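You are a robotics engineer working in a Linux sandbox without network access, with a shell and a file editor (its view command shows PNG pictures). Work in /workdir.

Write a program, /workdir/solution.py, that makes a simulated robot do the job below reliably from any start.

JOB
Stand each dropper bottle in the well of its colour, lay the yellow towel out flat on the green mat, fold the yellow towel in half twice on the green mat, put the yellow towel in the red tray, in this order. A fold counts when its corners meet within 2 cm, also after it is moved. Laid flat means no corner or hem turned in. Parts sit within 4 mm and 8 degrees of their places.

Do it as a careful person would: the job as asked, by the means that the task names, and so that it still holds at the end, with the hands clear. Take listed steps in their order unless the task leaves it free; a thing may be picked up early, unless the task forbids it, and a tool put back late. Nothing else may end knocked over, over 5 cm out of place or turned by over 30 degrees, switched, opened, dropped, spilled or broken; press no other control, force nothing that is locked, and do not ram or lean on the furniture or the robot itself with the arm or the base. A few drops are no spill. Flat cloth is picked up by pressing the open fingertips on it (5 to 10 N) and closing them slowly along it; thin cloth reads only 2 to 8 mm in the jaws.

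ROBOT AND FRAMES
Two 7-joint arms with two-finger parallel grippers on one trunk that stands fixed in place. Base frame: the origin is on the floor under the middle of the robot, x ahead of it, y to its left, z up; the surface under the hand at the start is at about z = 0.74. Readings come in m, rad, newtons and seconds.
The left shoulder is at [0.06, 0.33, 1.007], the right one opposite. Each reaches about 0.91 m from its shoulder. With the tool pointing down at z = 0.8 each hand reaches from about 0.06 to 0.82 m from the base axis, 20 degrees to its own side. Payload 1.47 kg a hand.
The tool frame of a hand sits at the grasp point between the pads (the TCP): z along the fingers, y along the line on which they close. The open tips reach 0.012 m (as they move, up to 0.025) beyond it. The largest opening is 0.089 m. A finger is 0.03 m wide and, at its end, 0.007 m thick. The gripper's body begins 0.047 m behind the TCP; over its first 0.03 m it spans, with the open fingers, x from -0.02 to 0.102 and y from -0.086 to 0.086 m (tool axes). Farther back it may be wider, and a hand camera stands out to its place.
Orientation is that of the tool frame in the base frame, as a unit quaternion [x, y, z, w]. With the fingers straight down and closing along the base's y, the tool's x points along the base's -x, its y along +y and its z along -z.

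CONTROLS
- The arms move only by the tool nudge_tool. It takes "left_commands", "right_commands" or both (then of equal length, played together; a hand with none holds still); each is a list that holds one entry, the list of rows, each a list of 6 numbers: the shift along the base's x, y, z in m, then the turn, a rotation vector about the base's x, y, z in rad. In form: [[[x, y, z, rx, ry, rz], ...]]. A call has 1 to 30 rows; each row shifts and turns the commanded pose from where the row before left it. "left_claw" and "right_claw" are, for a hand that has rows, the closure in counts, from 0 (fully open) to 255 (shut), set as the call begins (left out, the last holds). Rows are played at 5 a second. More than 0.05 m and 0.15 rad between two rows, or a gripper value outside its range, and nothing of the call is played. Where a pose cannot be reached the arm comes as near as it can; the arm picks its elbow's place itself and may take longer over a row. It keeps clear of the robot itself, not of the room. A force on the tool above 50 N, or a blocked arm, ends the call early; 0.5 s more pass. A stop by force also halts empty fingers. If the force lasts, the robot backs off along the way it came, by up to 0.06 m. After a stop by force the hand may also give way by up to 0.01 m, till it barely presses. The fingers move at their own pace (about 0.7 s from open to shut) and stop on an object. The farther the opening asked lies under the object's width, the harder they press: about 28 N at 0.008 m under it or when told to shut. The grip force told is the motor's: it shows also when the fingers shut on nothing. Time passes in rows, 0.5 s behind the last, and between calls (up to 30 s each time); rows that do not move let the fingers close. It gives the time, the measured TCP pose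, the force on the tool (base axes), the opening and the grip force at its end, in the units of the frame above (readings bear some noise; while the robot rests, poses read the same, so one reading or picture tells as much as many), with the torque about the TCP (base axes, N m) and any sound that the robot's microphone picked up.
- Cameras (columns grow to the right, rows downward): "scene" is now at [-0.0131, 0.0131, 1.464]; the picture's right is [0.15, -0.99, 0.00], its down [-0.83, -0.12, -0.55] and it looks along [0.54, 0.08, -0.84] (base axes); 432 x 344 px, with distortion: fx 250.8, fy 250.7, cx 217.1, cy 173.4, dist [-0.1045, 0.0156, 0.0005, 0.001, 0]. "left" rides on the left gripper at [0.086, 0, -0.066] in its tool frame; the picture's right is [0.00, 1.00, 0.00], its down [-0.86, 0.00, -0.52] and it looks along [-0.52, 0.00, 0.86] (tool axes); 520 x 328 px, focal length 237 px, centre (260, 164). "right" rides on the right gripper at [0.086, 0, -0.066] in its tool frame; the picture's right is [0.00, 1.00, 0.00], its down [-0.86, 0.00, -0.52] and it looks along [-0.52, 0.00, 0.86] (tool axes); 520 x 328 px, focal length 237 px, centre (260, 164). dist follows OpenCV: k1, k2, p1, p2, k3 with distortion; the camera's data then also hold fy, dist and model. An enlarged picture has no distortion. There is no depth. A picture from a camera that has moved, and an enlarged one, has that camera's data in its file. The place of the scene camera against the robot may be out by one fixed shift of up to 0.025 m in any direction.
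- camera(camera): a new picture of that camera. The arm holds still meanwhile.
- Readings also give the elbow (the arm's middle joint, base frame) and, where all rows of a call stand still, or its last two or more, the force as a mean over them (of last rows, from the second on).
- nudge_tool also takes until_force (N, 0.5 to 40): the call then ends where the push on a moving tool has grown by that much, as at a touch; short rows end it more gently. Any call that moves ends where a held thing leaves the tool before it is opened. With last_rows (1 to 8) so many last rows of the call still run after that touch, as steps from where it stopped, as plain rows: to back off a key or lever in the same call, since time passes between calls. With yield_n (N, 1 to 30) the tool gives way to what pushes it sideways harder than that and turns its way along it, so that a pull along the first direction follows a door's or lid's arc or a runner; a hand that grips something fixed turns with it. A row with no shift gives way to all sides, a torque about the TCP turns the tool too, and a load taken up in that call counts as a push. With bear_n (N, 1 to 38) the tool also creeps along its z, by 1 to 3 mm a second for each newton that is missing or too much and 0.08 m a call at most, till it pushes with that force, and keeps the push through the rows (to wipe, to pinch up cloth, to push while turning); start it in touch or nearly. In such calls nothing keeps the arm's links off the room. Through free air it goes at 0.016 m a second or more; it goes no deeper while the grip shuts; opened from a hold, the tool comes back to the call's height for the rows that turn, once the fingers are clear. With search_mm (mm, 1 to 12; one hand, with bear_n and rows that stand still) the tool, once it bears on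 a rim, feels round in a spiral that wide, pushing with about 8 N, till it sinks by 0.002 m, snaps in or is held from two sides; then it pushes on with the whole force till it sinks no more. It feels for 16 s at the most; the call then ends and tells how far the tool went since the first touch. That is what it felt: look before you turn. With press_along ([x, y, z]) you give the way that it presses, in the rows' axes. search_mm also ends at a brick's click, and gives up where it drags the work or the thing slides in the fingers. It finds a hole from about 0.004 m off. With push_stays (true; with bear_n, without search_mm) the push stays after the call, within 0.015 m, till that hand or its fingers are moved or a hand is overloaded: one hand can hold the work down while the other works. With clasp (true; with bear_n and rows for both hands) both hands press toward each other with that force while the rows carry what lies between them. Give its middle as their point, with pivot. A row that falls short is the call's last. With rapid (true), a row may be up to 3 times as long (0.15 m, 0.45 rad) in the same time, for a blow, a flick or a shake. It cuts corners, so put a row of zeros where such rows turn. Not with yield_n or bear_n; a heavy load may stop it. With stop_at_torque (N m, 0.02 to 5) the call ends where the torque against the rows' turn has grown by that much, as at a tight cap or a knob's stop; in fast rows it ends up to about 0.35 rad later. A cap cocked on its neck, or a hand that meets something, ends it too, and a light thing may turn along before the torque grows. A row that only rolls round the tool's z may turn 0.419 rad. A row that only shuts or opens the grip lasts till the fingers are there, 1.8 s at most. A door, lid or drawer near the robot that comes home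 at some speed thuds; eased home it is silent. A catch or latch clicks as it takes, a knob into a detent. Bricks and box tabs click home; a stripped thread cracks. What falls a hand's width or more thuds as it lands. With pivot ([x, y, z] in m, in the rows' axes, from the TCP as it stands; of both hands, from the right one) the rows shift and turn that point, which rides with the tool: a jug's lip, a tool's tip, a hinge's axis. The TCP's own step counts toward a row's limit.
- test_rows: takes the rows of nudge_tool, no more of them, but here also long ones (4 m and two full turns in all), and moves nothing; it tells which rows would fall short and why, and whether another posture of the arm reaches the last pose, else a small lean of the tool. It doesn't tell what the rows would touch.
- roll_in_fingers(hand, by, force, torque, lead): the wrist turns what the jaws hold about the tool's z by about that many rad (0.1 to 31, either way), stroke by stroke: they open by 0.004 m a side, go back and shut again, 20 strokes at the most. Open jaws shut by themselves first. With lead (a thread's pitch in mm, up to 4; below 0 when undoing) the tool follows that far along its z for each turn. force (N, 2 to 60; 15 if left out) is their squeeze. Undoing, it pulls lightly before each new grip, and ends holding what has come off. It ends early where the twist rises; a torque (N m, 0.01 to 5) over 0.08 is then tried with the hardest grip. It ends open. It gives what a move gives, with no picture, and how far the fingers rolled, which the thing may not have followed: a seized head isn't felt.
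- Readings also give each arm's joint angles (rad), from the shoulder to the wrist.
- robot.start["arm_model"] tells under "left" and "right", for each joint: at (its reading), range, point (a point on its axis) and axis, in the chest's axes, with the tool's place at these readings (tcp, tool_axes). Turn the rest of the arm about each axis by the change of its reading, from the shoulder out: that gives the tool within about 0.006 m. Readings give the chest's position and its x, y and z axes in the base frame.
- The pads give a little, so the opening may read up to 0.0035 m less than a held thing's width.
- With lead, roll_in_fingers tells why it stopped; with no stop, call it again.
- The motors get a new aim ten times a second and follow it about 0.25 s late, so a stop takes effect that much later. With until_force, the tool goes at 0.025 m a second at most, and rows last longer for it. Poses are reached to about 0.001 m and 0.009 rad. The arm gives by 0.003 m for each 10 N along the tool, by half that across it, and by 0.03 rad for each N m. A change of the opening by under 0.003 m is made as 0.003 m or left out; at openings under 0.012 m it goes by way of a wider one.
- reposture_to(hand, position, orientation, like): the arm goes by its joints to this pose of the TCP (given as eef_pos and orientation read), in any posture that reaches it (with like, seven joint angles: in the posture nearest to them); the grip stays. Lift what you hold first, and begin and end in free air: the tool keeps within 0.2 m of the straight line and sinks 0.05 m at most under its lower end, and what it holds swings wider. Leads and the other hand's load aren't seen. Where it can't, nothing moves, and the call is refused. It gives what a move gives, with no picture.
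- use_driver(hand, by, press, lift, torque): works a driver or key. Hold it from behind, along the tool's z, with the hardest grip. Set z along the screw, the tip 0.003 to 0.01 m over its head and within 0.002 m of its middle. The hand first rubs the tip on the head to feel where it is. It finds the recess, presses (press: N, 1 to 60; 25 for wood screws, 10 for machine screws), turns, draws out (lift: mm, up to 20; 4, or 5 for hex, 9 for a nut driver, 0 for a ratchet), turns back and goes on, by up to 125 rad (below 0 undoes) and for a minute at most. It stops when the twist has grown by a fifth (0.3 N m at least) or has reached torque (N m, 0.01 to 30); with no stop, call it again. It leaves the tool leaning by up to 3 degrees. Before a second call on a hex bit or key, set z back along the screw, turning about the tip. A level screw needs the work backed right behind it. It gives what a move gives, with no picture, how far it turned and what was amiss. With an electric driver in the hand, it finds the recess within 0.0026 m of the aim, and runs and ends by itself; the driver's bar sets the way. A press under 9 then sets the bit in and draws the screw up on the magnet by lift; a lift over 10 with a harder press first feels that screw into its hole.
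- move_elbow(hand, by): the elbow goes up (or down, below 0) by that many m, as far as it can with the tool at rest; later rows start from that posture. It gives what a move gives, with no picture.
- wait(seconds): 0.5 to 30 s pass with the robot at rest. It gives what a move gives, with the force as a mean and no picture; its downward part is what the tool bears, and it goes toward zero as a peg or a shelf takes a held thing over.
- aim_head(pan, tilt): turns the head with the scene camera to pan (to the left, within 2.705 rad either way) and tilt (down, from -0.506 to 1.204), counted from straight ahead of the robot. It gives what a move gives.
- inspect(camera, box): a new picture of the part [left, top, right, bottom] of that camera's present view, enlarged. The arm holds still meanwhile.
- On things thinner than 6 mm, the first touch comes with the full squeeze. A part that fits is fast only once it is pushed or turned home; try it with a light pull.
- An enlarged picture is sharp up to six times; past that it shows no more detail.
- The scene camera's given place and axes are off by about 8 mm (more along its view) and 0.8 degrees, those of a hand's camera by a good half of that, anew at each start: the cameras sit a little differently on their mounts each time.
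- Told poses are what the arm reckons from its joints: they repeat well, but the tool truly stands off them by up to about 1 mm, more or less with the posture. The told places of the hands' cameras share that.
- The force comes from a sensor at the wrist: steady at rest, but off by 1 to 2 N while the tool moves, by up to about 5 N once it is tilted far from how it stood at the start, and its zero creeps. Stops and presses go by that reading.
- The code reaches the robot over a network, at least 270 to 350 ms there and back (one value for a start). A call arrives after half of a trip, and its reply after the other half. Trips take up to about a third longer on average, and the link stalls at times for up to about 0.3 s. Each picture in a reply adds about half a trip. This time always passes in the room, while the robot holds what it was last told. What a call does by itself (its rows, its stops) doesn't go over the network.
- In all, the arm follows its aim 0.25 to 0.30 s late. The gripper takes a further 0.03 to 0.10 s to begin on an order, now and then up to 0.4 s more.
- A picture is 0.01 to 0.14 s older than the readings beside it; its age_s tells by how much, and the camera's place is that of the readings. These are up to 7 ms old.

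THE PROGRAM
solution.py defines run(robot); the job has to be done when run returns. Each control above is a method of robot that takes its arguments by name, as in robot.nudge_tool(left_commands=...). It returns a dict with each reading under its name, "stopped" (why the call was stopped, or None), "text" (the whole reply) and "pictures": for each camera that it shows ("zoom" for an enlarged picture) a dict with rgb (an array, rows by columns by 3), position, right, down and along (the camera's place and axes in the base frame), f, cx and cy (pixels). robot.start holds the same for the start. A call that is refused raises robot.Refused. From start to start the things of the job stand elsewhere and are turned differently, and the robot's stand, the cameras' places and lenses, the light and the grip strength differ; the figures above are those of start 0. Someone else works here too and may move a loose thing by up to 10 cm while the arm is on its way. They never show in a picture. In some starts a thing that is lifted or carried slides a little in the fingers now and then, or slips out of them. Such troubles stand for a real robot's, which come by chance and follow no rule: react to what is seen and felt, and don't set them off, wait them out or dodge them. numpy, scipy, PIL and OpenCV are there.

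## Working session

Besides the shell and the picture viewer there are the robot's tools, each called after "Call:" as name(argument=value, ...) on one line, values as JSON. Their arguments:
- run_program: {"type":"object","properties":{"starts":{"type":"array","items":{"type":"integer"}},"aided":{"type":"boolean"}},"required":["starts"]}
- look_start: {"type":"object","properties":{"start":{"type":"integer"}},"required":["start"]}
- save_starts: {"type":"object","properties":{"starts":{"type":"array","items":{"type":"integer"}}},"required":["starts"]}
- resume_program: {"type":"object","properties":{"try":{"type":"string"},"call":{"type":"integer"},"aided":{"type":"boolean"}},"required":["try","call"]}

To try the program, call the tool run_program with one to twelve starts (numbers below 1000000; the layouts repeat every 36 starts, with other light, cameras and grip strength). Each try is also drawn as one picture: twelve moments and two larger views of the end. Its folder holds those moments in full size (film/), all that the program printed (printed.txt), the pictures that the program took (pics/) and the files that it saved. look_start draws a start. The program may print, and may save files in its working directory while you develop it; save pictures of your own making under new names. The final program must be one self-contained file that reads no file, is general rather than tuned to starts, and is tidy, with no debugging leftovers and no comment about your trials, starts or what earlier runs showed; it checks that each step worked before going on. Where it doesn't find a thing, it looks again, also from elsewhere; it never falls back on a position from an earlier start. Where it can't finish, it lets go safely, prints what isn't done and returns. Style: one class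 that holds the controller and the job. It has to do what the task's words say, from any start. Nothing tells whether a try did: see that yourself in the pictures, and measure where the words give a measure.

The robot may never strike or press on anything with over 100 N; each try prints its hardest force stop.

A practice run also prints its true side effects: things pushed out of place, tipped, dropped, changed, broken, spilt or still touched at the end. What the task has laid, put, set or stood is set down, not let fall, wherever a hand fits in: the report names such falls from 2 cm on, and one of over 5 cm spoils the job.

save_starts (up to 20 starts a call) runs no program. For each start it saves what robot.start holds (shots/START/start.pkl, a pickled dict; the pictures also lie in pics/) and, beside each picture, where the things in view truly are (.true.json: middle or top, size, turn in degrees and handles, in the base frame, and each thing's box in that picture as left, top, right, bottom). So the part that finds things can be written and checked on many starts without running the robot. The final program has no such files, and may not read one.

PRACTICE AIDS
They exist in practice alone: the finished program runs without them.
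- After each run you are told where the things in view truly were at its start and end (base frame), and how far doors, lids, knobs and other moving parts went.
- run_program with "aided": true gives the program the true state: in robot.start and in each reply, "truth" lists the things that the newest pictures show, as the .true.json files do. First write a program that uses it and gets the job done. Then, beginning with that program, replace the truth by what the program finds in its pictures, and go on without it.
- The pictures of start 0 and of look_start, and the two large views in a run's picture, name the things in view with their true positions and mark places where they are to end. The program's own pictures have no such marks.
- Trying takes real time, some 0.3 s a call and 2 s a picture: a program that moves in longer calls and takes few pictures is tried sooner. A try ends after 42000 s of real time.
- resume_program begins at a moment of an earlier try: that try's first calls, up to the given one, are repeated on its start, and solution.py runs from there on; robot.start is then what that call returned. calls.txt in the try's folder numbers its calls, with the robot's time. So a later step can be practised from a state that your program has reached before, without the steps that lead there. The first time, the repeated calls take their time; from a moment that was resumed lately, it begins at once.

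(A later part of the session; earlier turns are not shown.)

```bash
cd /workdir && cat src/fold.py
```

```text
    # ---------------------------------------------------------------- folding

    def swatch(self, towel, corner, inward, first, last):
        """The cloth's pattern on a square between two distances from the hems that meet in a corner."""
        runs = np.arange(first, last, 0.001)
        places = corner + runs[:, None, None] * self.towards(inward - np.pi / 4) + runs[:, None] * self.towards(inward + np.pi / 4)
        tones = self.sample(towel['picture'], np.dstack([places, np.full(places.shape[:2], towel['height'])]), 'tones')
        cloth = np.min([self.covers(towel, places + by) for by in product((-0.002, 0.002), repeat=2)], 0) > 0.9
        return np.nan_to_num(np.where(cloth[..., None], tones - np.nanmedian(tones[cloth], 0), 0))

    def note_pattern(self, towel):
        corners = self.corners(towel)
        self.swatches = [self.swatch(towel, corner, self.heading(corners.mean(0) - corner), 0.004, 0.075) for corner in corners]

    def loose_corners(self, towel):
        """The corners of a folded towel's top layer, found by their pattern.

        Each has its place, the heading from it into the towel, the tip of the layers
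        under it, and the widest gap among the layers' corners that can be seen.
        """
        corners, line, found = self.corners(towel), towel['outline'], []
        for k, corner in enumerate(corners):
            inward = self.heading(self.unit(corners[k - 1] - corner) + self.unit(corners[k - 3] - corner))
            best, place = 0.62, None
            for turned in inward + np.radians(np.arange(-16, 17, 4)):
                seen = self.swatch(towel, corner, turned, -0.026, 0.115)
                for swatch in self.swatches:
                    _, likeness, _, cell = cv2.minMaxLoc(cv2.matchTemplate(seen, swatch, cv2.TM_CCOEFF_NORMED))
                    if likeness > best:
                        best, place = likeness, corner + self.towards(turned + np.radians([45, -45])) @ np.subtract(cell, 30) / 1000
            if place is not None:
                tips = line[(line @ self.towards(inward + np.radians([155, 180, 205]))).argmax(0)]
                found.append(dict(place=place, inward=inward, tip=tips[cdist([place], tips).argmax()],
                                  gap=cdist([place, *tips], tips).max()))
        return found

    def corners_meet(self, towel, count):
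        gaps = [corner['gap'] for corner in self.loose_corners(towel)]
        return len(gaps) == count and max(gaps) < (0.014 if count == 2 else 0.02)

    def crease_ends(self, towel, first):
        """Where a line that halves two opposite sides meets the outline."""
        corners = np.roll(self.corners(towel), -first, 0)
        a, b = (corners[0] + corners[1]) / 2, (corners[2] + corners[3]) / 2
        line = a + np.linspace(-0.2, 1.2, 400)[:, None] * (b - a)
        return line[self.covers(towel, line) > 0.5][[0, -1]]

    def edge_grips(self, end, out, leans):
        """Pinch poses just inside an edge that close along it, leaning outwards, and their costs."""
        return [(self.pinch_pose(end - out * (0.016 - 0.008 * np.sign(lean)), self.heading(flip * out), -flip * lean, CREASE_PINCH),
                 0.5 * rank) for flip, (rank, lean) in product((1, -1), enumerate(leans))]

    def lay_path(self, hand, grip, crease, centre, way, low):
        """Lifts a hand's end of a crease, draws the hanging halves along way onto centre, and leaves."""
        held = grip[:2, 3] + 0.025 * grip[:2, 2]
        across = np.array([-way[1], way[0]])
        across *= np.sign(across @ (crease[0] - crease[1]))
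        turn = self.wrapped(self.heading(across) - self.heading(crease[0] - crease[1]))
        place = centre + across * ((held - crease.mean(0)) @ self.unit(crease[0] - crease[1]))
        path = [self.held_at(hand, grip, held, low + 0.142)] + [
            self.held_at(hand, grip, place + along * way, low + height, turn)
            for along, height in ((-0.2, 0.125), (-0.07, 0.088), (0.025, 0.03), (0.058, 0.0))]
        return path + [self.in_reach(hand, self.moved(path[-1], [*(along * way + SIDE[hand] * apart * across), height]))
                       for along, apart, height in ((0.035, 0, 0.03), (0.04, 0.04, 0.1))]

    def lay_fold(self, plan, opening):
        """Runs the lay_paths that end a plan; the opened fingers stroke the crease over as they leave."""
        paths = {hand: plan[hand]['path'][-7:] for hand in HANDS}
        if not (self.move({hand: paths[hand][:2] for hand in HANDS}, speed=0.15, settle=2) and self.holds_cloth(HANDS)
                and self.move({hand: paths[hand][2:5] for hand in HANDS}, speed=0.12)):
            return False
        self.stay(HANDS, 2, opening=opening)
        self.leave({hand: paths[hand][5:] for hand in HANDS})
        return True

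    def fold_once(self, towel):
        """Lifts the towel by the middles of its side hems and lays it down, the crease towards the robot."""
        self.note_pattern(towel)
        way = -self.towards(self.mat_yaw)
        crease = self.crease_ends(towel, 0)
        centre = self.mat + way * np.clip(self.mat[0] - 0.57, -0.08, 0.05)
        choices = {}
        for hand, end in zip(HANDS, crease):
            grips, costs = zip(*self.edge_grips(end, self.unit(end - crease.mean(0)), (0, 0.2, -0.2, 0.35)))
            choices[hand] = ([[self.moved(grip, 0.08 * UP), grip, *self.lay_path(hand, grip, crease, centre, way, 0.008)]
                              for grip in grips], costs)
        plan = self.plan(choices)
        if plan and not (self.enter(plan, CREASE_PINCH) and self.pinch({hand: plan[hand]['path'][1] for hand in HANDS}, CREASE_PINCH)
                         and self.lay_fold(plan, 0.03)):
            self.give_up(HANDS)
        return centre

    def is_halved(self, towel):
        """Whether the towel lies as a neat half on the mat; layers that miss each other would widen it."""
        sides, stray, _ = self.measure(towel)
        return (np.abs(sides - [0.148, 0.297, 0.148, 0.297]).max() < 0.012 and stray < 0.011
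                and self.on_mat(towel['outline'], -0.01).all() and self.corners_meet(towel, 2))

    def take_ridge(self, path):
        """Shuts the left hand on the ridge by its faces, once more if its layers have not nested."""
        self.move({'left': path[:1]}, speed=0.12, opening=0.08)
        self.move({'left': path[1:]}, speed=0.12)
        for opening in (0.03, 0):
            self.stay(['left'], 3, opening=opening)
        if not NESTED[0] < self.width('left') < NESTED[1]:
            for opening in (0.03, 0):
                self.stay(['left'], 3, opening=opening)
        return self.holds_cloth(HANDS)

    def fold_again(self, towel):
        """The right hand raises a ridge from the spine, the left takes it farther along, and both lay it down."""
        way = self.towards(self.mat_yaw - np.pi / 2)
        crease = self.crease_ends(towel, 1)
        out = self.unit(crease[1] - crease[0])
        draw = np.array([*(0.05 * out), 0.0])
        centre = np.clip([0.55, 0.03], self.mat - [0.085, 0.06], self.mat + [0.08, -0.02])
        choices = {}
        for hand, end, leans in zip(HANDS, (crease[0] + self.RIDGE * out, crease[1]), ((0, 0.15, -0.15, 0.3), (0.45, 0.55, 0.35, 0.65))):
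            grips, costs = zip(*self.edge_grips(end, -SIDE[hand] * out, leans))
            if hand == 'right':
                shifts = [draw + 0.08 * UP, 0 * UP, 0.025 * UP + draw / 4, *[draw + 0.052 * UP] * 3]
            else:
                shifts = [*[0.1 * UP - self.RIDGE * draw / 0.05] * 4, draw + 0.1 * UP, draw + 0.021 * UP]
            paths = [[self.moved(grip, shift) for shift in shifts] for grip in grips]
            choices[hand] = ([path + self.lay_path(hand, path[-1], crease + draw[:2], centre, way, shifts[-1][2] - 0.015)
                              for path in paths], costs)
        plan = self.plan(choices)
        if plan:
            left, right = (plan[hand]['path'] for hand in HANDS)
            if not (self.enter(plan, CREASE_PINCH) and self.pinch({'right': right[1]}, CREASE_PINCH)
                    and self.move({'right': right[2:4]}, speed=0.08) and self.take_ridge(left[4:6]) and self.lay_fold(plan, 0.05)):
                self.give_up(HANDS)
        return centre

    def is_quartered(self, towel):
        """Whether the towel lies folded twice, neatly or not."""
        sides, stray, _ = self.measure(towel)
        return np.abs(sides - 0.15).max() < 0.025 and stray < 0.02 and len(self.loose_corners(towel)) == 1

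    def is_folded(self, towel):
        return self.is_quartered(towel) and self.corners_meet(towel, 1)

    def spine(self, towel, share):
        """A place on the second crease, a share of its length from its open end, and the way out from there."""
        corner, = self.loose_corners(towel)
        corners = self.corners(towel)
        _, a, b, _ = np.roll(corners, -cdist([corner['place']], corners).argmin(), 0)
        out = self.towards(corner['inward'] + np.pi / 4)
        line = a + share * (b - a) + np.linspace(-0.04, 0.03, 141)[:, None] * out
        return line[self.covers(towel, line) > 0.5][-1], out

    def spine_grips(self, spine, out):
        """Pinch poses with a finger on the spine and one on the mat beyond, more and more leaning, and their costs."""
        along = np.array([-out[1], out[0], 0])
        return [(self.moved(self.pinch_pose(spine + 0.002 * out, self.heading(flip * along),
                                            lean * np.sign(flip * along[0]), SPINE_PINCH), turn=0.12 * along), 3 * lean)
                for flip, lean in product((1, -1), (0, 0.3, 0.55, 0.75, 0.9))]

    def take_spine(self, plan, out):
        """Sweeps the spine against the finger that pins it and lifts it; True if all its layers come along."""
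        path = plan['right']['path']
        if not (self.enter(plan, SPINE_PINCH) and self.move({'right': [self.moved(path[1], 0.022 * UP)]}, 0.15, 2)):
            return False
        self.press(plan, 10)
        self.work_finger({'right': out}, (0.02, 0.012), 10)
        self.bear(plan, 2, 10, opening=0)
        return self.move({'right': path[2:3]}, speed=0.08) and self.width('right') > 0.8 * TWO_LAYERS

    def release_spine(self):
        self.stay(['right'], 2, opening=SPINE_PINCH)
        self.leave({'right': [self.moved(self.pose('right'), 0.07 * UP)]})

    # --------------------------------------------------------------- the tray

    def find_tray(self):
        """Finds the red tray with the right hand's camera."""
        centres = [] if self.tray is None else [self.tray]
        for centre in centres + list(self.mat + np.array([(0.2, -0.3), (-0.05, -0.4), (0.3, -0.05)])):
            if not self.look_at('right', [*centre, self.table_z], 0.4, (0, -0.4, 0.4), (SIGHT, 0.55, 0.8, 1.0)):
                continue
            picture, points = self.shoot('right'), self.grid(centre, 0.35, 0.002, self.table_z + TRAY_HEIGHT)
            colours = self.sample(picture, points)
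            red = (self.ratio(colours, RED, GREEN) > 0.27) & (np.abs(self.ratio(colours, GREEN, BLUE)) < 0.25)
            red = self.largest(ndimage.binary_opening(red, iterations=1))
            if red.any():
                middle, sides, yaw = self.rectangle(points[red])
                if np.abs(sides - TRAY_SIDE).max() < 0.035:
                    self.tray, self.tray_yaw = middle, yaw
                    self.mind_tray()
                    return True
        return False

    def mind_tray(self, margin=0.02):
        """Has plans keep so far above the tray; with no margin the fingers may reach into it."""
        if self.tray is not None:
            self.boxes['tray'] = (self.tray, self.tray_yaw, TRAY_SIDE / 2, TRAY_HEIGHT + margin)

    def in_tray(self, places, margin=0.0):
        return self.tray is not None and (self.beyond(places, *self.boxes['tray'][:3]) < margin).all()

    def stow_plan(self, spine, out, middle):
        """Plans to pinch the spine and to draw the towel in over the tray's rim."""
        paths, costs = [], []
        for (grip, cost), quarter, skew in product(self.spine_grips(spine, out), range(4), (0, 0.25, -0.25)):
            way = self.towards(self.tray_yaw + quarter * np.pi / 2 + skew)
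            turn = self.wrapped(self.heading(way) - self.heading(out))
            if abs(turn) < 1.7:
                offset = Rotation.from_rotvec(turn * UP).apply(grip[:3, 3] - [*middle, 0])
                paths.append([self.moved(grip, 0.08 * UP), grip, self.moved(grip, [*(0.012 * out), 0.035])] + [
                    self.moved(grip, offset, turn * UP, to=[*(self.tray + run * way), height])
                    for run, height in ((-0.145, 0.055), (-0.045, 0.06), (0.03, 0.05), (0.06, 0.014), (0.06, 0.09))])
                costs.append(cost + 6 * abs(skew) + 0.7 * abs(turn))
        self.mind_tray(0.0)
        plan = self.plan({'right': (paths, costs)})
        self.mind_tray()
        return plan

    def stow(self, towel):
        """Takes the folded towel into the tray by its spine."""
        spine, out = self.spine(towel, self.SHARE)
        plan = self.find_tray() and self.stow_plan(spine, out, self.spine(towel, 0.5)[0])
        if not plan:
            return towel['middle']
        path = plan['right']['path']
        if not self.take_spine(plan, out):
            self.release_spine()
            return towel['middle']
        if not self.move({'right': path[3:6]}, speed=0.12):
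            self.give_up(plan)
            return towel['middle']
        self.move({'right': path[6:7]}, speed=0.05, until_force=4)
        self.release_spine()
        self.find_tray()
        return self.tray

    def awaits_tray(self, towel):
        return self.is_quartered(towel) and not self.in_tray(towel['middle'])

    def is_stowed(self, towel):
        return self.is_quartered(towel) and self.in_tray(towel['outline'], -0.003) and self.corners_meet(towel, 1)
```

```bash
cd /workdir && cat src/head.py src/towel.py
```

```text
"""Racks the dropper bottles, then spreads the towel, folds it twice and puts it in the tray."""
from itertools import combinations, product

import cv2
import numpy as np
from scipy import ndimage
from scipy.optimize import least_squares, minimize
from scipy.spatial.distance import cdist
from scipy.spatial.transform import Rotation

STEPS = ('standing the bottles in their wells', 'laying the towel flat', 'the first fold', 'the second fold',
         'putting the towel in the tray')
HANDS = ('left', 'right')
SIDE = {'left': 1.0, 'right': -1.0}
UP = np.array([0.0, 0.0, 1.0])
DOWN = [0.0, 0.0, -1.0]
RED, GREEN, BLUE = range(3)
POSE_SCALE = np.array([1, 1, 1, 0.3, 0.3, 0.3])  # weighs turns against shifts
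JAW_SPAN = 0.089
UPRIGHT_REACH = 0.715                        # from the shoulder, of a tool that points straight down at the table
CAMERA_AT = np.array([0.086, 0.0, -0.066])  # in the tool frame
SIGHT = 0.32                                # tool tilt at which its camera has a clear view straight down
# Balls that enclose a hand: x, y, z in the tool frame, and radius.
HAND_BALLS = np.array([
    [0, 0, -0.02, 0.022], [0, 0.035, -0.06, 0.022], [0, -0.035, -0.06, 0.022],
    [0, 0.025, -0.1, 0.036], [0, -0.025, -0.1, 0.036], [0, 0, -0.15, 0.045],
    [-0.05, 0, -0.11, 0.028], [0.086, 0, -0.068, 0.022], [0.06, 0, -0.1, 0.015]])
# The middles of the wells' rings, from the middle of the stand's foot, lowest row first.
WELLS = np.array([(x, y, z) for x, z, count in ((-0.046, 0.0238, 3), (0.0, 0.0397, 4), (0.046, 0.0556, 4))
                  for y in 0.042 * (np.arange(count) - (count - 1) / 2)])
RING_RADIUS = 0.0189
WELL_DEPTH = 0.016
STAND_HALF = np.array([0.069, 0.085])
STAND_HEIGHT = 0.12                          # with its bottles
STAND_BALLS = np.array([(x + along, y, height, 0.008) for x, z in np.unique(WELLS[:, ::2], axis=0)
                        for along in np.linspace(-0.015, 0.015, 4) for y in np.linspace(-0.077, 0.077, 18)
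                        for height in np.arange(z - 0.008, 0, -0.011)])
# Offsets at which a bottle feels for its well, one after the other.
PROBES = np.array([(0, 0)] + [(radius * np.cos(angle), radius * np.sin(angle)) for radius in (0.0022, 0.004)
                              for angle in np.radians([0, 180, 60, -60, 120, -120])])
# Spots on a bottle: height, radius, and angle round its axis from the seen side.
# Those of its outline, and of its skin clear of the label, come as foot, both flanks and top.
BOTTLE_OUTLINE = np.array([
    [(0.0, 0.0125, angle) for angle in np.linspace(-1.1, 1.1, 6)],
    *([(height, 0.0125, side) for height in (0.002, 0.007, 0.012, 0.038, 0.042, 0.046)] for side in (-1.57, 1.57)),
    [(height, radius, side * angle) for side in (-1, 1)
     for height, radius, angle in ((0.046, 0.0125, 2.0), (0.063, 0.0086, 1.7), (0.064, 0.0086, 2.3))]])
BOTTLE_SKIN = np.array([
    [(0.008, 0.0125, angle) for angle in np.linspace(-0.7, 0.7, 4)],
    *([(0.041, 0.0125, 0.7 * side), (0.041, 0.0125, 0.2 * side), (0.048, 0.0105, 0.9 * side),
       (0.058, 0.0086, 0.45 * side)] for side in (-1, 1)),
    [(0.057, 0.0086, 0), (0.063, 0.008, 0), (0.065, 0.005, -1.3), (0.065, 0.005, 1.3)]])
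BOTTLE_FLANKS = np.array([(height, 0.0125, side) for height in np.linspace(0.012, 0.046, 8) for side in (-1.57, 1.57)])
BOTTLE_TOP = np.array([(height, radius, angle) for height, radius, count in ((0.064, 0.0086, 24), (0.077, 0.003, 10))
                       for angle in np.arange(count) * 2 * np.pi / count])
BOTTLE_PROFILE = np.array([*BOTTLE_OUTLINE[:3].reshape(-1, 3), *(
    (height, radius, side) for side in (-1.57, 1.57) for height, radius
    in ((0.05, 0.01), (0.054, 0.0086), (0.058, 0.0086), (0.062, 0.0086), (0.069, 0.0035), (0.072, 0.0032), (0.075, 0.003)))])
BOTTLE_BALLS = ((0.01, 0.013), (0.024, 0.013), (0.038, 0.013), (0.057, 0.009), (0.072, 0.004))  # height, radius
BOTTLE_HEIGHT = 0.077
BOTTLE_RADIUS = 0.0125
CAP_FOOT = 0.054                             # height on a bottle at which the finger tips grip its cap
CAP_OPENING = 0.032
TOWEL_SIDE = 0.3
CORNER_ANGLES = np.radians([135, 45, -45, -135])  # near left, far left, far right, near right
PINCH = 0.05                                 # opening for a pinch of cloth
PINCH_INSET = 0.039                          # of a pinch's middle from the hem
CREASE_PINCH = 0.043
SPINE_PINCH = 0.028
NESTED = (0.0032, 0.007)
TWO_LAYERS = 0.0034                          # the jaws read more than this on a ridge of doubled cloth
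TRAY_SIDE = 0.216
TRAY_HEIGHT = 0.028


class Job:
    """The controller of the two arms, and the job done with it."""

    def __init__(self, robot):
        self.robot = robot
        self.state = robot.start
        self.model = {hand: self.read_model(hand) for hand in HANDS}
        self.mount = {hand: np.eye(4) for hand in HANDS}
        self.lens = {hand: self.read_lens(hand) for hand in HANDS}
        self.table_z = 0.74
        self.mat_z = 0.742
        self.wall_y = self.model['left']['point'][0, 1] + 0.16  # taken as near until it is seen
        self.front_x = 0.0
        self.boxes = {}                                          # to keep clear of: centre, yaw, half sides, height
        self.clutter = 0.12                                      # height of what else may stand on the table
        self.wood = None
        self.mat = self.mat_size = self.mat_yaw = None
        self.stand = self.stand_yaw = self.well_colours = None
        self.feet = {}                                           # of the standing bottles, by their wells
        self.fallen = {}                                         # foot and axis of the lying ones
        self.refuted = []                                        # places that proved empty
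        self.bias = np.zeros(2)                                  # where wells are felt to be, from where they are seen
        self.racked = set()
        self.held = None                                         # the held bottle's foot, in the tool frame
        self.tray = self.tray_yaw = None
        self.used = []                                           # places at which the towel has just been held
        self.trailing = 0                                        # the way along x in which it has just been laid
        self.touches = 0                                         # how often it has been touched up since
        self.swatches = []                                       # its pattern at each corner
        self.done = 0                                            # steps of the job
        self.goes = 0                                            # at the step at hand

    # ------------------------------------------------------- seeing the towel

    def on_mat(self, points, margin=0.0):
        return (self.beyond(points, self.mat, self.mat_yaw, self.mat_size / 2) < -margin).all(-1)

    def cloth_mask(self, picture, points):
        """Which points of a raster show the towel."""
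        colours = cv2.GaussianBlur(self.sample(picture, points), (3, 3), 0)
        warmth, redness, yellowness = (self.ratio(colours, *pair) for pair in ((RED, BLUE), (RED, GREEN), (GREEN, BLUE)))
        wood = ~self.on_mat(points, -0.01) & (redness > 0.02) & (redness < 0.2) & (yellowness > 0.05)
        if self.wood is None:
            self.wood = np.percentile(yellowness[wood], 35)
        yellow = (yellowness > self.wood + 0.1) & (np.abs(redness - 0.08) < 0.13)
        yellow |= self.on_mat(points, 0.003) & (warmth > self.wood + 0.05)
        if 'stand' in self.boxes:
            yellow &= (self.beyond(points, *self.boxes['stand'][:3]) > 0).any(-1)
        return self.largest(ndimage.binary_opening(ndimage.binary_closing(yellow, iterations=2), iterations=1))

    def see_towel(self, centre):
        """Looks down on the towel and gives its shape; None if it is not there."""
        self.park('left')
        for _ in range(3):
            if not self.look_at('right', [*centre, self.mat_z], 0.45, (0, 0.3), (0.45, SIGHT, 0.6, 0.8)):
                return None
            picture = self.shoot('right')
            points = self.grid(centre, [0.3, 0.42], 0.001, self.mat_z + (0.006 if self.done > 2 else 0.002))
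            self.wood = None
            mask = self.cloth_mask(picture, points)
            if mask.sum() < 4000:
                return None
            low, high = points[mask].min(0), points[mask].max(0)
            if self.in_sight(picture, points[mask]).all():
                picture = self.enlarge('right', list(product(*zip(low - 0.015, high + 0.015))))
                mask = self.cloth_mask(picture, points)
                break
            centre = (low + high)[:2] / 2
        return self.shape(mask, points[0, 0], picture)

    def find_towel(self, centre):
        """Looks for the towel where it should be, then all over the table."""
        for place in (centre, *(self.mat + np.array([(0, 0), (-0.05, -0.35), (0.25, -0.25), (0.25, 0), (-0.05, 0.2)]))):
            towel = self.see_towel(place)
            if towel:
                return towel
            self.park('right')
        return None

    def shape(self, mask, origin, picture):
        """Mask, outline (anticlockwise, in steps of 1 mm), area and middle of the cloth."""
        contour = max(cv2.findContours(mask.astype(np.uint8), cv2.RETR_EXTERNAL, cv2.CHAIN_APPROX_NONE)[0], key=len)
        line = ndimage.gaussian_filter1d(contour[:, 0, ::-1].astype(float), 1.5, axis=0, mode='wrap')
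        if cv2.contourArea(np.float32(line), True) < 0:
            line = line[::-1]
        run = np.r_[0, np.cumsum(np.linalg.norm(np.diff(line, axis=0), axis=1))]
        line = np.column_stack([np.interp(np.arange(0, run[-1]), run, column) for column in line.T])
        return dict(mask=mask, origin=origin[:2], height=origin[2], outline=origin[:2] + line / 1000, area=mask.sum() / 1e6,
                    middle=origin[:2] + np.argwhere(mask).mean(0) / 1000, picture=picture)

    @staticmethod
    def covers(towel, places):
        cells = np.moveaxis((places - towel['origin']) * 1000, -1, 0)
        return ndimage.map_coordinates(towel['mask'].astype(np.float32), cells, order=1)

    @staticmethod
    def bulge(line):
        """How far a line strays from its chord."""
        chord = line[-1] - line[0]
        return np.abs((line - line[0]) @ [chord[1], -chord[0]]).max() / (np.linalg.norm(chord) + 1e-9)

    def tips(self, towel):
        """The points of the outline that jut out, each rated for being a true corner."""
        line = towel['outline']

        def angles(span):
            ahead, behind = (np.roll(line, k, 0) - line for k in (-span, span))
            return (self.heading(behind.T) - self.heading(ahead.T)) % (2 * np.pi)

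        near, far = angles(8), angles(22)
        blend = near + far
        found = []
        for k in np.flatnonzero((blend == ndimage.minimum_filter1d(blend, 41, mode='wrap')) & (far < 2.5)):
            ahead, behind = (line[(k + sign * np.arange(3, 45)) % len(line)] for sign in (1, -1))
            crooked = self.bulge(ahead) + self.bulge(behind)
            odd = (max(far[k] - 1.65, (1.5 - far[k]) / 3, 0) / 0.35) ** 2 + (max(near[k] - 1.85, 0) / 0.35) ** 2
            inward = self.heading(self.unit(ahead[22] - line[k]) + self.unit(behind[22] - line[k]))
            found.append(dict(index=k, place=line[k], inward=inward, angle=far[k],
                              rating=1 / (1 + odd + (crooked / 0.008) ** 2)))
        return found

    def corner_indices(self, towel):
        """Where a squarish outline has its corners."""
        yaw = self.rectangle(towel['outline'])[2]
        return (towel['outline'] @ self.towards(yaw + CORNER_ANGLES)).argmax(0)

    def corners(self, towel):
        return towel['outline'][self.corner_indices(towel)]

    def measure(self, towel):
        """The sides (left one first), how far the outline strays from them, and the corners' angles."""
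        line, indices = towel['outline'], self.corner_indices(towel)
        corners = line[indices]
        stray = max(abs(cv2.pointPolygonTest(np.float32(corners), point, True)) for point in line[::4].tolist())
        ahead, behind = (self.unit(line[(indices + by) % len(line)] - corners) for by in (15, -15))
        return np.linalg.norm(np.roll(corners, -1, 0) - corners, axis=1), stray, np.arccos((ahead * behind).sum(1))

    def is_open(self, towel):
        """Whether the towel shows its full square, with no corner or hem turned in."""
        sides, stray, angles = self.measure(towel)
        return (towel['area'] > 0.955 * TOWEL_SIDE ** 2 and sides.min() > 0.943 * TOWEL_SIDE and stray < 0.0105
                and angles.max() < (2.2 if self.touches > 1 else 2.1))

    # ----------------------------------------------------- handling the towel

    def pinch_pose(self, place, yaw, tilt, opening):
        """The tool pose whose finger tips rest on the mat either side of a place."""
        pose = self.frame([*place, self.mat_z], yaw, tilt)
        return self.moved(pose, pose[:3, :3] @ [0.015 * np.sign(tilt), 0, -self.tip_reach(opening)])

    def pinches(self, towel, tip, best_swing):
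        """Tool poses that pinch the cloth close to a tip with both fingers on it, and their costs."""
        offsets, pad = np.linspace(-0.02, 0.02, 21), np.linspace(-0.015, 0.015, 11)
        options = []
        for swing in (-1, 0, 1):
            closing = tip['inward'] + swing * min(tip['angle'], 1.7) / 2
            along, across = self.towards(closing), self.towards(closing + np.pi / 2)
            places = tip['place'] + PINCH_INSET * along + offsets[:, None] * across
            cover = np.min([self.covers(towel, places[:, None] + pad[:, None] * across + side * (PINCH / 2 + 0.004) * along).mean(1)
                            for side in (-1, 1)], 0)
            best = np.argmax(np.minimum(cover, 0.9) - 8 * np.abs(offsets))
            for flip, tilt in product((1, -1), (0, -0.25, 0.25, -0.5, 0.5)):
                options.append((self.pinch_pose(places[best], closing + flip * np.pi / 2, tilt, PINCH),
                                6 * max(0.7 - cover[best], 0) + (1.5 + 3 * (towel['area'] > 0.06)) * (swing != best_swing) + 1.5 * abs(tilt)))
        return options

    def load(self, hand, free):
        """The upward force on the finger tips, and how far off their middle it acts along the tool's y."""
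        pose, force = self.pose(hand), self.force(hand) - free[hand + '_ft_force']
        torque = np.subtract(self.state[hand + '_ft_torque'], free[hand + '_ft_torque'])
        torque -= np.cross(self.tip_reach(self.width(hand)) * pose[:3, 2], force)
        return force[2], torque @ np.cross(pose[:3, 1], UP) / max(force[2], 1.0)

    def bear(self, hands, rows, force, shifts=None, **options):
        """Pushes the hands down with a force for so many rows, which share their shifts."""
        steps = {hand: np.tile(np.r_[shifts[hand] if shifts else (0, 0), 0, 0, 0, 0] / rows, (rows, 1)) for hand in hands}
        return self.play(steps, bear_n=force, press_along=DOWN, **options)
< truncated lines 253-262 >
...* force:
                    ready = False
                elif abs(offset) > 0.33 * self.width(hand):
                    grow = 1.6 if rolls[hand] * offset > 0 else 0.5
                    rolls[hand] = np.sign(offset) * min(grow * abs(rolls[hand]) or 0.02, 0.06)
                    rows[hand][0, 3:] = rolls[hand] * np.cross(self.pose(hand)[:3, 1], UP)
                    ready = False
            if ready or not self.play(rows, bear_n=force, press_along=DOWN):
                break

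    def pinch(self, grips, width=PINCH):
        """Presses the open finger tips on the cloth and shuts them; True if all hands hold it."""
        for opening in (width, width + 0.014):
            if not self.move({hand: [self.moved(grip, 0.022 * UP)] for hand, grip in grips.items()},
                             speed=0.15, settle=2, opening=opening):
                return False
            self.press(grips, 10)
            for share in (0.5, 0):
                self.bear(grips, 2, 10, opening=share * opening)
            grips = {hand: grip for hand, grip in grips.items() if self.width(hand) < 0.0015}
            if not grips:
                return True
            self.shift(grips, 0.03 * UP)
        return False

    def holds_cloth(self, hands):
        return all(self.width(hand) > 0.0008 for hand in hands)

    def work_finger(self, outs, openings, force, free=None):
        """Changes the opening under pressure while the finger away from each hand's out stays put.

        Given the readings in free air, it also rolls the hands so that both fingers keep bearing.
        """
        for opening in openings:
            rows = {}
            for hand, out in outs.items():
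                pose, width = self.pose(hand), self.width(hand)
                closing = self.unit(pose[:2, 1])
                rows[hand] = np.array([[*(closing * np.sign(closing @ out) * (opening - width) / 2),
                                        self.tip_reach(opening) - self.tip_reach(width), 0, 0, 0]])
                if free and width > 0.02:
                    load, offset = self.load(hand, free)
                    rows[hand][0, 3:] = 0.03 * np.clip(offset / width, -0.5, 0.5) * np.cross(pose[:3, 1], UP)
            self.play(rows, opening=opening, bear_n=force, press_along=DOWN)

    def let_go(self, outs, free):
        """Presses the pinched cloth down, draws the pinch out flat towards outs and lifts the fingers off."""
        self.bear(outs, 4, 6)
        self.work_finger(outs, np.linspace(0.016, 0.086, 6), 6, free)
        self.bear(outs, 4, 5, {hand: 0.02 * out for hand, out in outs.items()})
        self.leave({hand: [self.moved(self.pose(hand), 0.04 * UP)] for hand in outs})
        self.rise(outs, 0.14)

    def give_up(self, hands):
        """Lowers whatever cloth the hands still hold onto the mat, lets go of it and clears them away."""
        holding = [hand for hand in hands if 0.0008 < self.width(hand) < 0.02]
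        lifted = [hand for hand in holding if self.pose(hand)[2, 3] > self.mat_z + 0.07]
        if len(lifted) == 1:
            for hand in set(hands) - set(lifted):
                self.stay([hand], 2, opening=PINCH)
                self.park(hand)
        if lifted:
            heights = {hand: self.pose(hand)[2, 3] - self.mat_z - 0.025 for hand in lifted}
            self.move({hand: [self.held_at(hand, self.pose(hand), self.mat + [0, SIDE[hand] * aside], height)
                              for aside, height in ((0.1 * len(lifted) - 0.1, heights[hand]), (0.11, 0.015))]
                       for hand in lifted}, speed=0.15)
        self.stay(hands, 2, opening=PINCH)
        self.leave({hand: [self.moved(self.pose(hand), 0.03 * UP)] for hand in hands})
        self.rise(hands)

    def slide_plan(self, places, strokes):
        """Plans to set each hand's shut finger tips on its place and to draw them along its stroke."""
        aims, choices = list(product(np.radians(np.arange(-90, 91, 30)), (0, 0.3, 0.55, 0.8))), {}
        for hand, place, stroke in zip(HANDS, places, strokes):
            poses = [self.pinch_pose(place, yaw, tilt, 0) for yaw, tilt in aims]
            choices[hand] = ([[self.moved(pose, [*(share * stroke), height])
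                               for share, height in ((0, 0.07), (0, 0.012), (1, 0), (1, 0.07))] for pose in poses],
                             [0.1 * abs(yaw) + tilt for yaw, tilt in aims])
        return self.plan(choices)

    def slide(self, corners, shifts):
        """Draws the towel along by its two leading corners, which pulls out pleats and unrolls its rear hem."""
        inwards = self.unit(corners.mean(0) - corners)
        leading = sorted(np.argsort(inwards @ shifts.mean(0))[:2], key=lambda k: -corners[k, 1])
        for pair in (leading, leading[::-1]):
            strokes = shifts[pair] + 0.003 * self.unit(corners[pair] - corners[pair].mean(0))
            plan = self.slide_plan(corners[pair] + 0.04 * inwards[pair], strokes)
            if plan and self.enter(plan, 0) and self.move({hand: plan[hand]['path'][1:2] for hand in HANDS}, 0.15, 1):
                self.bear(HANDS, 7, 6)
                self.bear(HANDS, int(np.linalg.norm(strokes, axis=1).max() / 0.008) + 1, 6, dict(zip(HANDS, strokes)))
                self.leave({hand: [self.moved(self.pose(hand), 0.04 * UP)] for hand in HANDS}, 0.15)
                return True
        return False

    def held_at(self, hand, grip, place, height, turn=0.0):
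        """The pose that takes the finger tips of a grip to a place, turned about the upright."""
        pose = self.moved(grip, turn=turn * UP, to=[*place, self.mat_z + height + 0.025])
        for _ in range(2):
            pose = self.in_reach(hand, pose)
            lowest = 0.025 * pose[:3, 2] - [0, 0, 0.015 * abs(pose[2, 0])]
            pose[:3, 3] = np.array([*place, self.mat_z + height]) - lowest
        return pose

    def trail(self, grips, ideal):
        """Lifts the towel with one of the grips and draws it out across the mat, turned as near ideally as can be."""
        way, lane = np.array([0, -1.0]), self.mat - [0.03, 0]
        paths, costs = [], []
        for (grip, cost), turn in product(grips, {ideal, ideal / 2, 0.0}):
            paths.append([self.moved(grip, 0.09 * UP), grip, self.held_at('right', grip, grip[:2, 3], 0.2),
                          self.held_at('right', grip, lane - 0.13 * way, 0.34, turn / 2),
                          self.held_at('right', grip, lane + 0.06 * way, 0.07, turn),
                          self.held_at('right', grip, lane + 0.13 * way, 0.008, turn)])
            costs.append(cost + 0.5 * abs(turn - ideal))
        plan = self.plan({'right': (paths, costs)})
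        if plan is None:
            return False
        path = plan['right']['path']
        if (self.enter(plan, PINCH) and self.pinch({'right': path[1]}) and self.move({'right': path[2:4]}, settle=2)
                and self.holds_cloth(plan)):
            self.move({'right': path[4:]})
        self.give_up(plan)
        return True

    def spread_plan(self, towel, pair):
        """Plans to lift two tips (left hand's first), stretch them and draw the towel down along x.

        The towel trails towards way, which is 1 for away from the robot, and is laid short of the mat's
        middle. The hands land going backwards, so that the hem below them points outwards.
        """
        span = pair[0]['place'] - pair[1]['place']
        way = np.sign((towel['middle'] - pair[0]['place']) @ [span[1], -span[0]])
        narrow, wide = np.clip(np.linalg.norm(span) / 2 - 0.015, 0.075, 0.17), TOWEL_SIDE / 2 - 0.013
        shoulder = self.model['right']['point'][0]
        farthest = shoulder[0] + np.sqrt(UPRIGHT_REACH ** 2 - (self.mat[1] - wide - shoulder[1]) ** 2) - 0.087
        centre = max(self.mat[0] - 0.05, 0.39) if way > 0 else np.clip(self.mat[0] + 0.05, 0.5, farthest)
        start = min(0.23, 0.86 - centre) if way > 0 else 0.23
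        choices = {}
        for hand, tip in zip(HANDS, pair):
            side = SIDE[hand]
            turn = self.wrapped(self.heading([way, -side]) - tip['inward'])
            grips, costs = zip(*self.pinches(towel, tip, way * side))
            choices[hand] = ([[self.moved(grip, 0.07 * UP), grip, self.held_at(hand, grip, grip[:2, 3], 0.1)] + [
                self.held_at(hand, grip, [centre + along * way, self.mat[1] + side * aside], height, turn)
                for along, aside, height in ((0.08, narrow, 0.29), (start, wide, 0.28), (start - 0.05, wide, 0.23),
                                             (0.03, wide, 0.09), (-0.066, wide, 0.027), (-0.03, wide, 0.014),
                                             (-0.026, wide, 0.004), (-0.087, wide, 0.004), (-0.087, wide, 0.11))]
                              for grip in grips], costs)
        return self.plan(choices), way

    def spread(self, plan, way):
        """Carries out a spread_plan; False if the cloth got away."""
        paths = {hand: plan[hand]['path'] for hand in HANDS}
        if (self.enter(plan, PINCH) and self.pinch({hand: paths[hand][1] for hand in HANDS})
                and self.move({hand: paths[hand][2:3] for hand in HANDS}, speed=0.15) and self.holds_cloth(HANDS)
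                and self.move({hand: paths[hand][3:4] for hand in HANDS}, speed=0.2, settle=2)):
            self.move({hand: [self.moved(self.pose(hand), [0, self.mat[1] + limit - self.pose(hand)[1, 3], 0])]
                       for hand, limit in zip(HANDS, (0.18, -0.18))}, speed=0.025, until_force=2.5)
            tips = {hand: (self.pose(hand) @ [0, 0, 0.02, 1])[1] for hand in HANDS}
            apart, wide = min(tips['left'] - tips['right'] - 0.005, TOWEL_SIDE), TOWEL_SIDE / 2 - 0.013
            paths = {hand: [self.moved(pose, [0, SIDE[hand] * (apart / 2 - wide), 0]) for pose in paths[hand]] for hand in HANDS}
            if (self.holds_cloth(HANDS) and self.move({hand: paths[hand][4:6] for hand in HANDS}, speed=0.2)
                    and self.move({hand: paths[hand][6:8] for hand in HANDS}, speed=0.15)):
                free = self.state
                self.move({hand: paths[hand][8:10] for hand in HANDS}, speed=0.05)
                self.let_go({hand: np.array([-way, 0.2 * SIDE[hand]]) for hand in HANDS}, free)
                return True
        self.give_up(HANDS)
        return False

    def pairs(self, towel):
        """Pairs of tips, the likeliest to be neighbouring corners first; those just used come late."""
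        line, rated = towel['outline'], []
        for a, b in combinations(self.tips(towel), 2):
            apart = np.linalg.norm(a['place'] - b['place'])
            arcs = (line[a['index']:b['index'] + 1], np.r_[line[b['index']:], line[:a['index'] + 1]])
            crooked = min(self.bulge(arc) for arc in arcs)
            score = (0.15 + a['rating']) * (0.15 + b['rating']) * (0.5 + 0.5 / (1 + (crooked / 0.03) ** 2))
            score *= np.interp(apart, [0.07, 0.09, 0.27, 0.31, 0.33], [0, 0.5, 1, 1, 0.25 if towel['area'] > 0.035 else 1])
            for places in self.used:
                again = sum(np.linalg.norm(places - tip['place'], axis=1).min() < 0.06 for tip in (a, b))
                score *= (1, 0.6 if towel['area'] < 0.06 else 0.3, 0.1)[again]
            if score > 0:
                rated.append((score, a, b))
        return sorted(rated, key=lambda entry: -entry[0])

    def fetch(self, towel):
        """Takes the towel to the mat by a place well away from its outline and from the tray's rim."""
        places = towel['origin'] + np.argwhere(towel['mask']) / 1000
        room = ndimage.distance_transform_edt(towel['mask'])[towel['mask']] / 1000
        if self.tray is not None:
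            room = np.minimum(room, np.abs(self.beyond(places, *self.boxes['tray'][:3]).max(-1)) - 0.025)
            self.mind_tray(-0.012)
        self.trail([(self.pinch_pose(places[room.argmax()], yaw, tilt, PINCH), tilt)
                    for yaw, tilt in product((0, -0.5, 0.5), (0, 0.3, 0.55, 0.8))], 0.0)
        self.mind_tray()

    def open_out(self, towel):
        """Spreads the towel by two of its tips, or else draws it out by one."""
        if self.in_tray(towel['middle']):
            return self.fetch(towel)
        for _, a, b in self.pairs(towel)[:5]:
            plans = [(plan, way) for plan, way in (self.spread_plan(towel, pair) for pair in ((a, b), (b, a))) if plan]
            if plans:
                plan, way = min(plans, key=lambda entry: sum(option['cost'] for option in entry[0].values()))
                if self.spread(plan, way):
                    self.trailing = way
                    self.used = [np.array([self.pose(hand)[:2, 3] + [-0.05 * way, 0.013 * SIDE[hand]] for hand in HANDS])]
                else:
                    self.used.append(np.array([a['place'], b['place']]))
                return
        self.used = []
        if not any(self.trail(self.pinches(towel, tip, 0), self.wrapped(np.pi / 2 - tip['inward']))
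                   for tip in sorted(self.tips(towel), key=lambda tip: -tip['rating'])):
            self.fetch(towel)

    def touch_up(self, towel):
        """Slides a towel that is all but flat away from its worst corner, and an open one onto the mat's middle."""
        corners, run = self.corners(towel), 0.0
        if not self.is_open(towel):
            middle = self.rectangle(towel['outline'])[0]
            way = np.sign(middle[0] - corners[cdist([middle], corners).argmin(), 0])
            offset = middle[0] - self.mat[0]
            run = np.clip(offset + 0.05 * (way if way * offset < 0.03 else -way), -0.06, 0.06)
        self.touches += 1
        square = 0.7 * TOWEL_SIDE * self.towards(self.mat_yaw + CORNER_ANGLES).T
        return self.slide(corners, self.mat + [run, 0] + square - corners)

    def draw_on(self, towel, way):
        """Slides a towel that is mostly open along x, short of the table's front; False if there is no room."""
        corners = self.corners(towel)
        run = max(0.06 * way, min(self.front_x - 0.013 - corners[:, 0].min(), 0))
        slid = towel['area'] > 0.068 and abs(run) > 0.025 and self.slide(corners, np.tile([run, 0], (4, 1)))
        self.used = [places + [run * slid, 0] for places in self.used]
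        return slid

    def flatten(self, towel):
        """One go at getting the towel flat and onto the middle of the mat."""
        way, self.trailing = self.trailing, 0
        beyond_reach = towel['outline'][:, 0].max() > UPRIGHT_REACH + 0.07
        if not (way and not self.is_open(towel) and self.draw_on(towel, way)
                or towel['area'] > 0.082 and self.touches < (5 if self.is_open(towel) else 2) and self.touch_up(towel)
                or beyond_reach and self.draw_on(towel, -1)):
            self.touches = 0
            self.open_out(towel)
        return self.mat - [0.02, 0.01]

    def lies_flat(self, towel):
        return self.is_open(towel) and self.on_mat(towel['outline'], 0.004).all()
```

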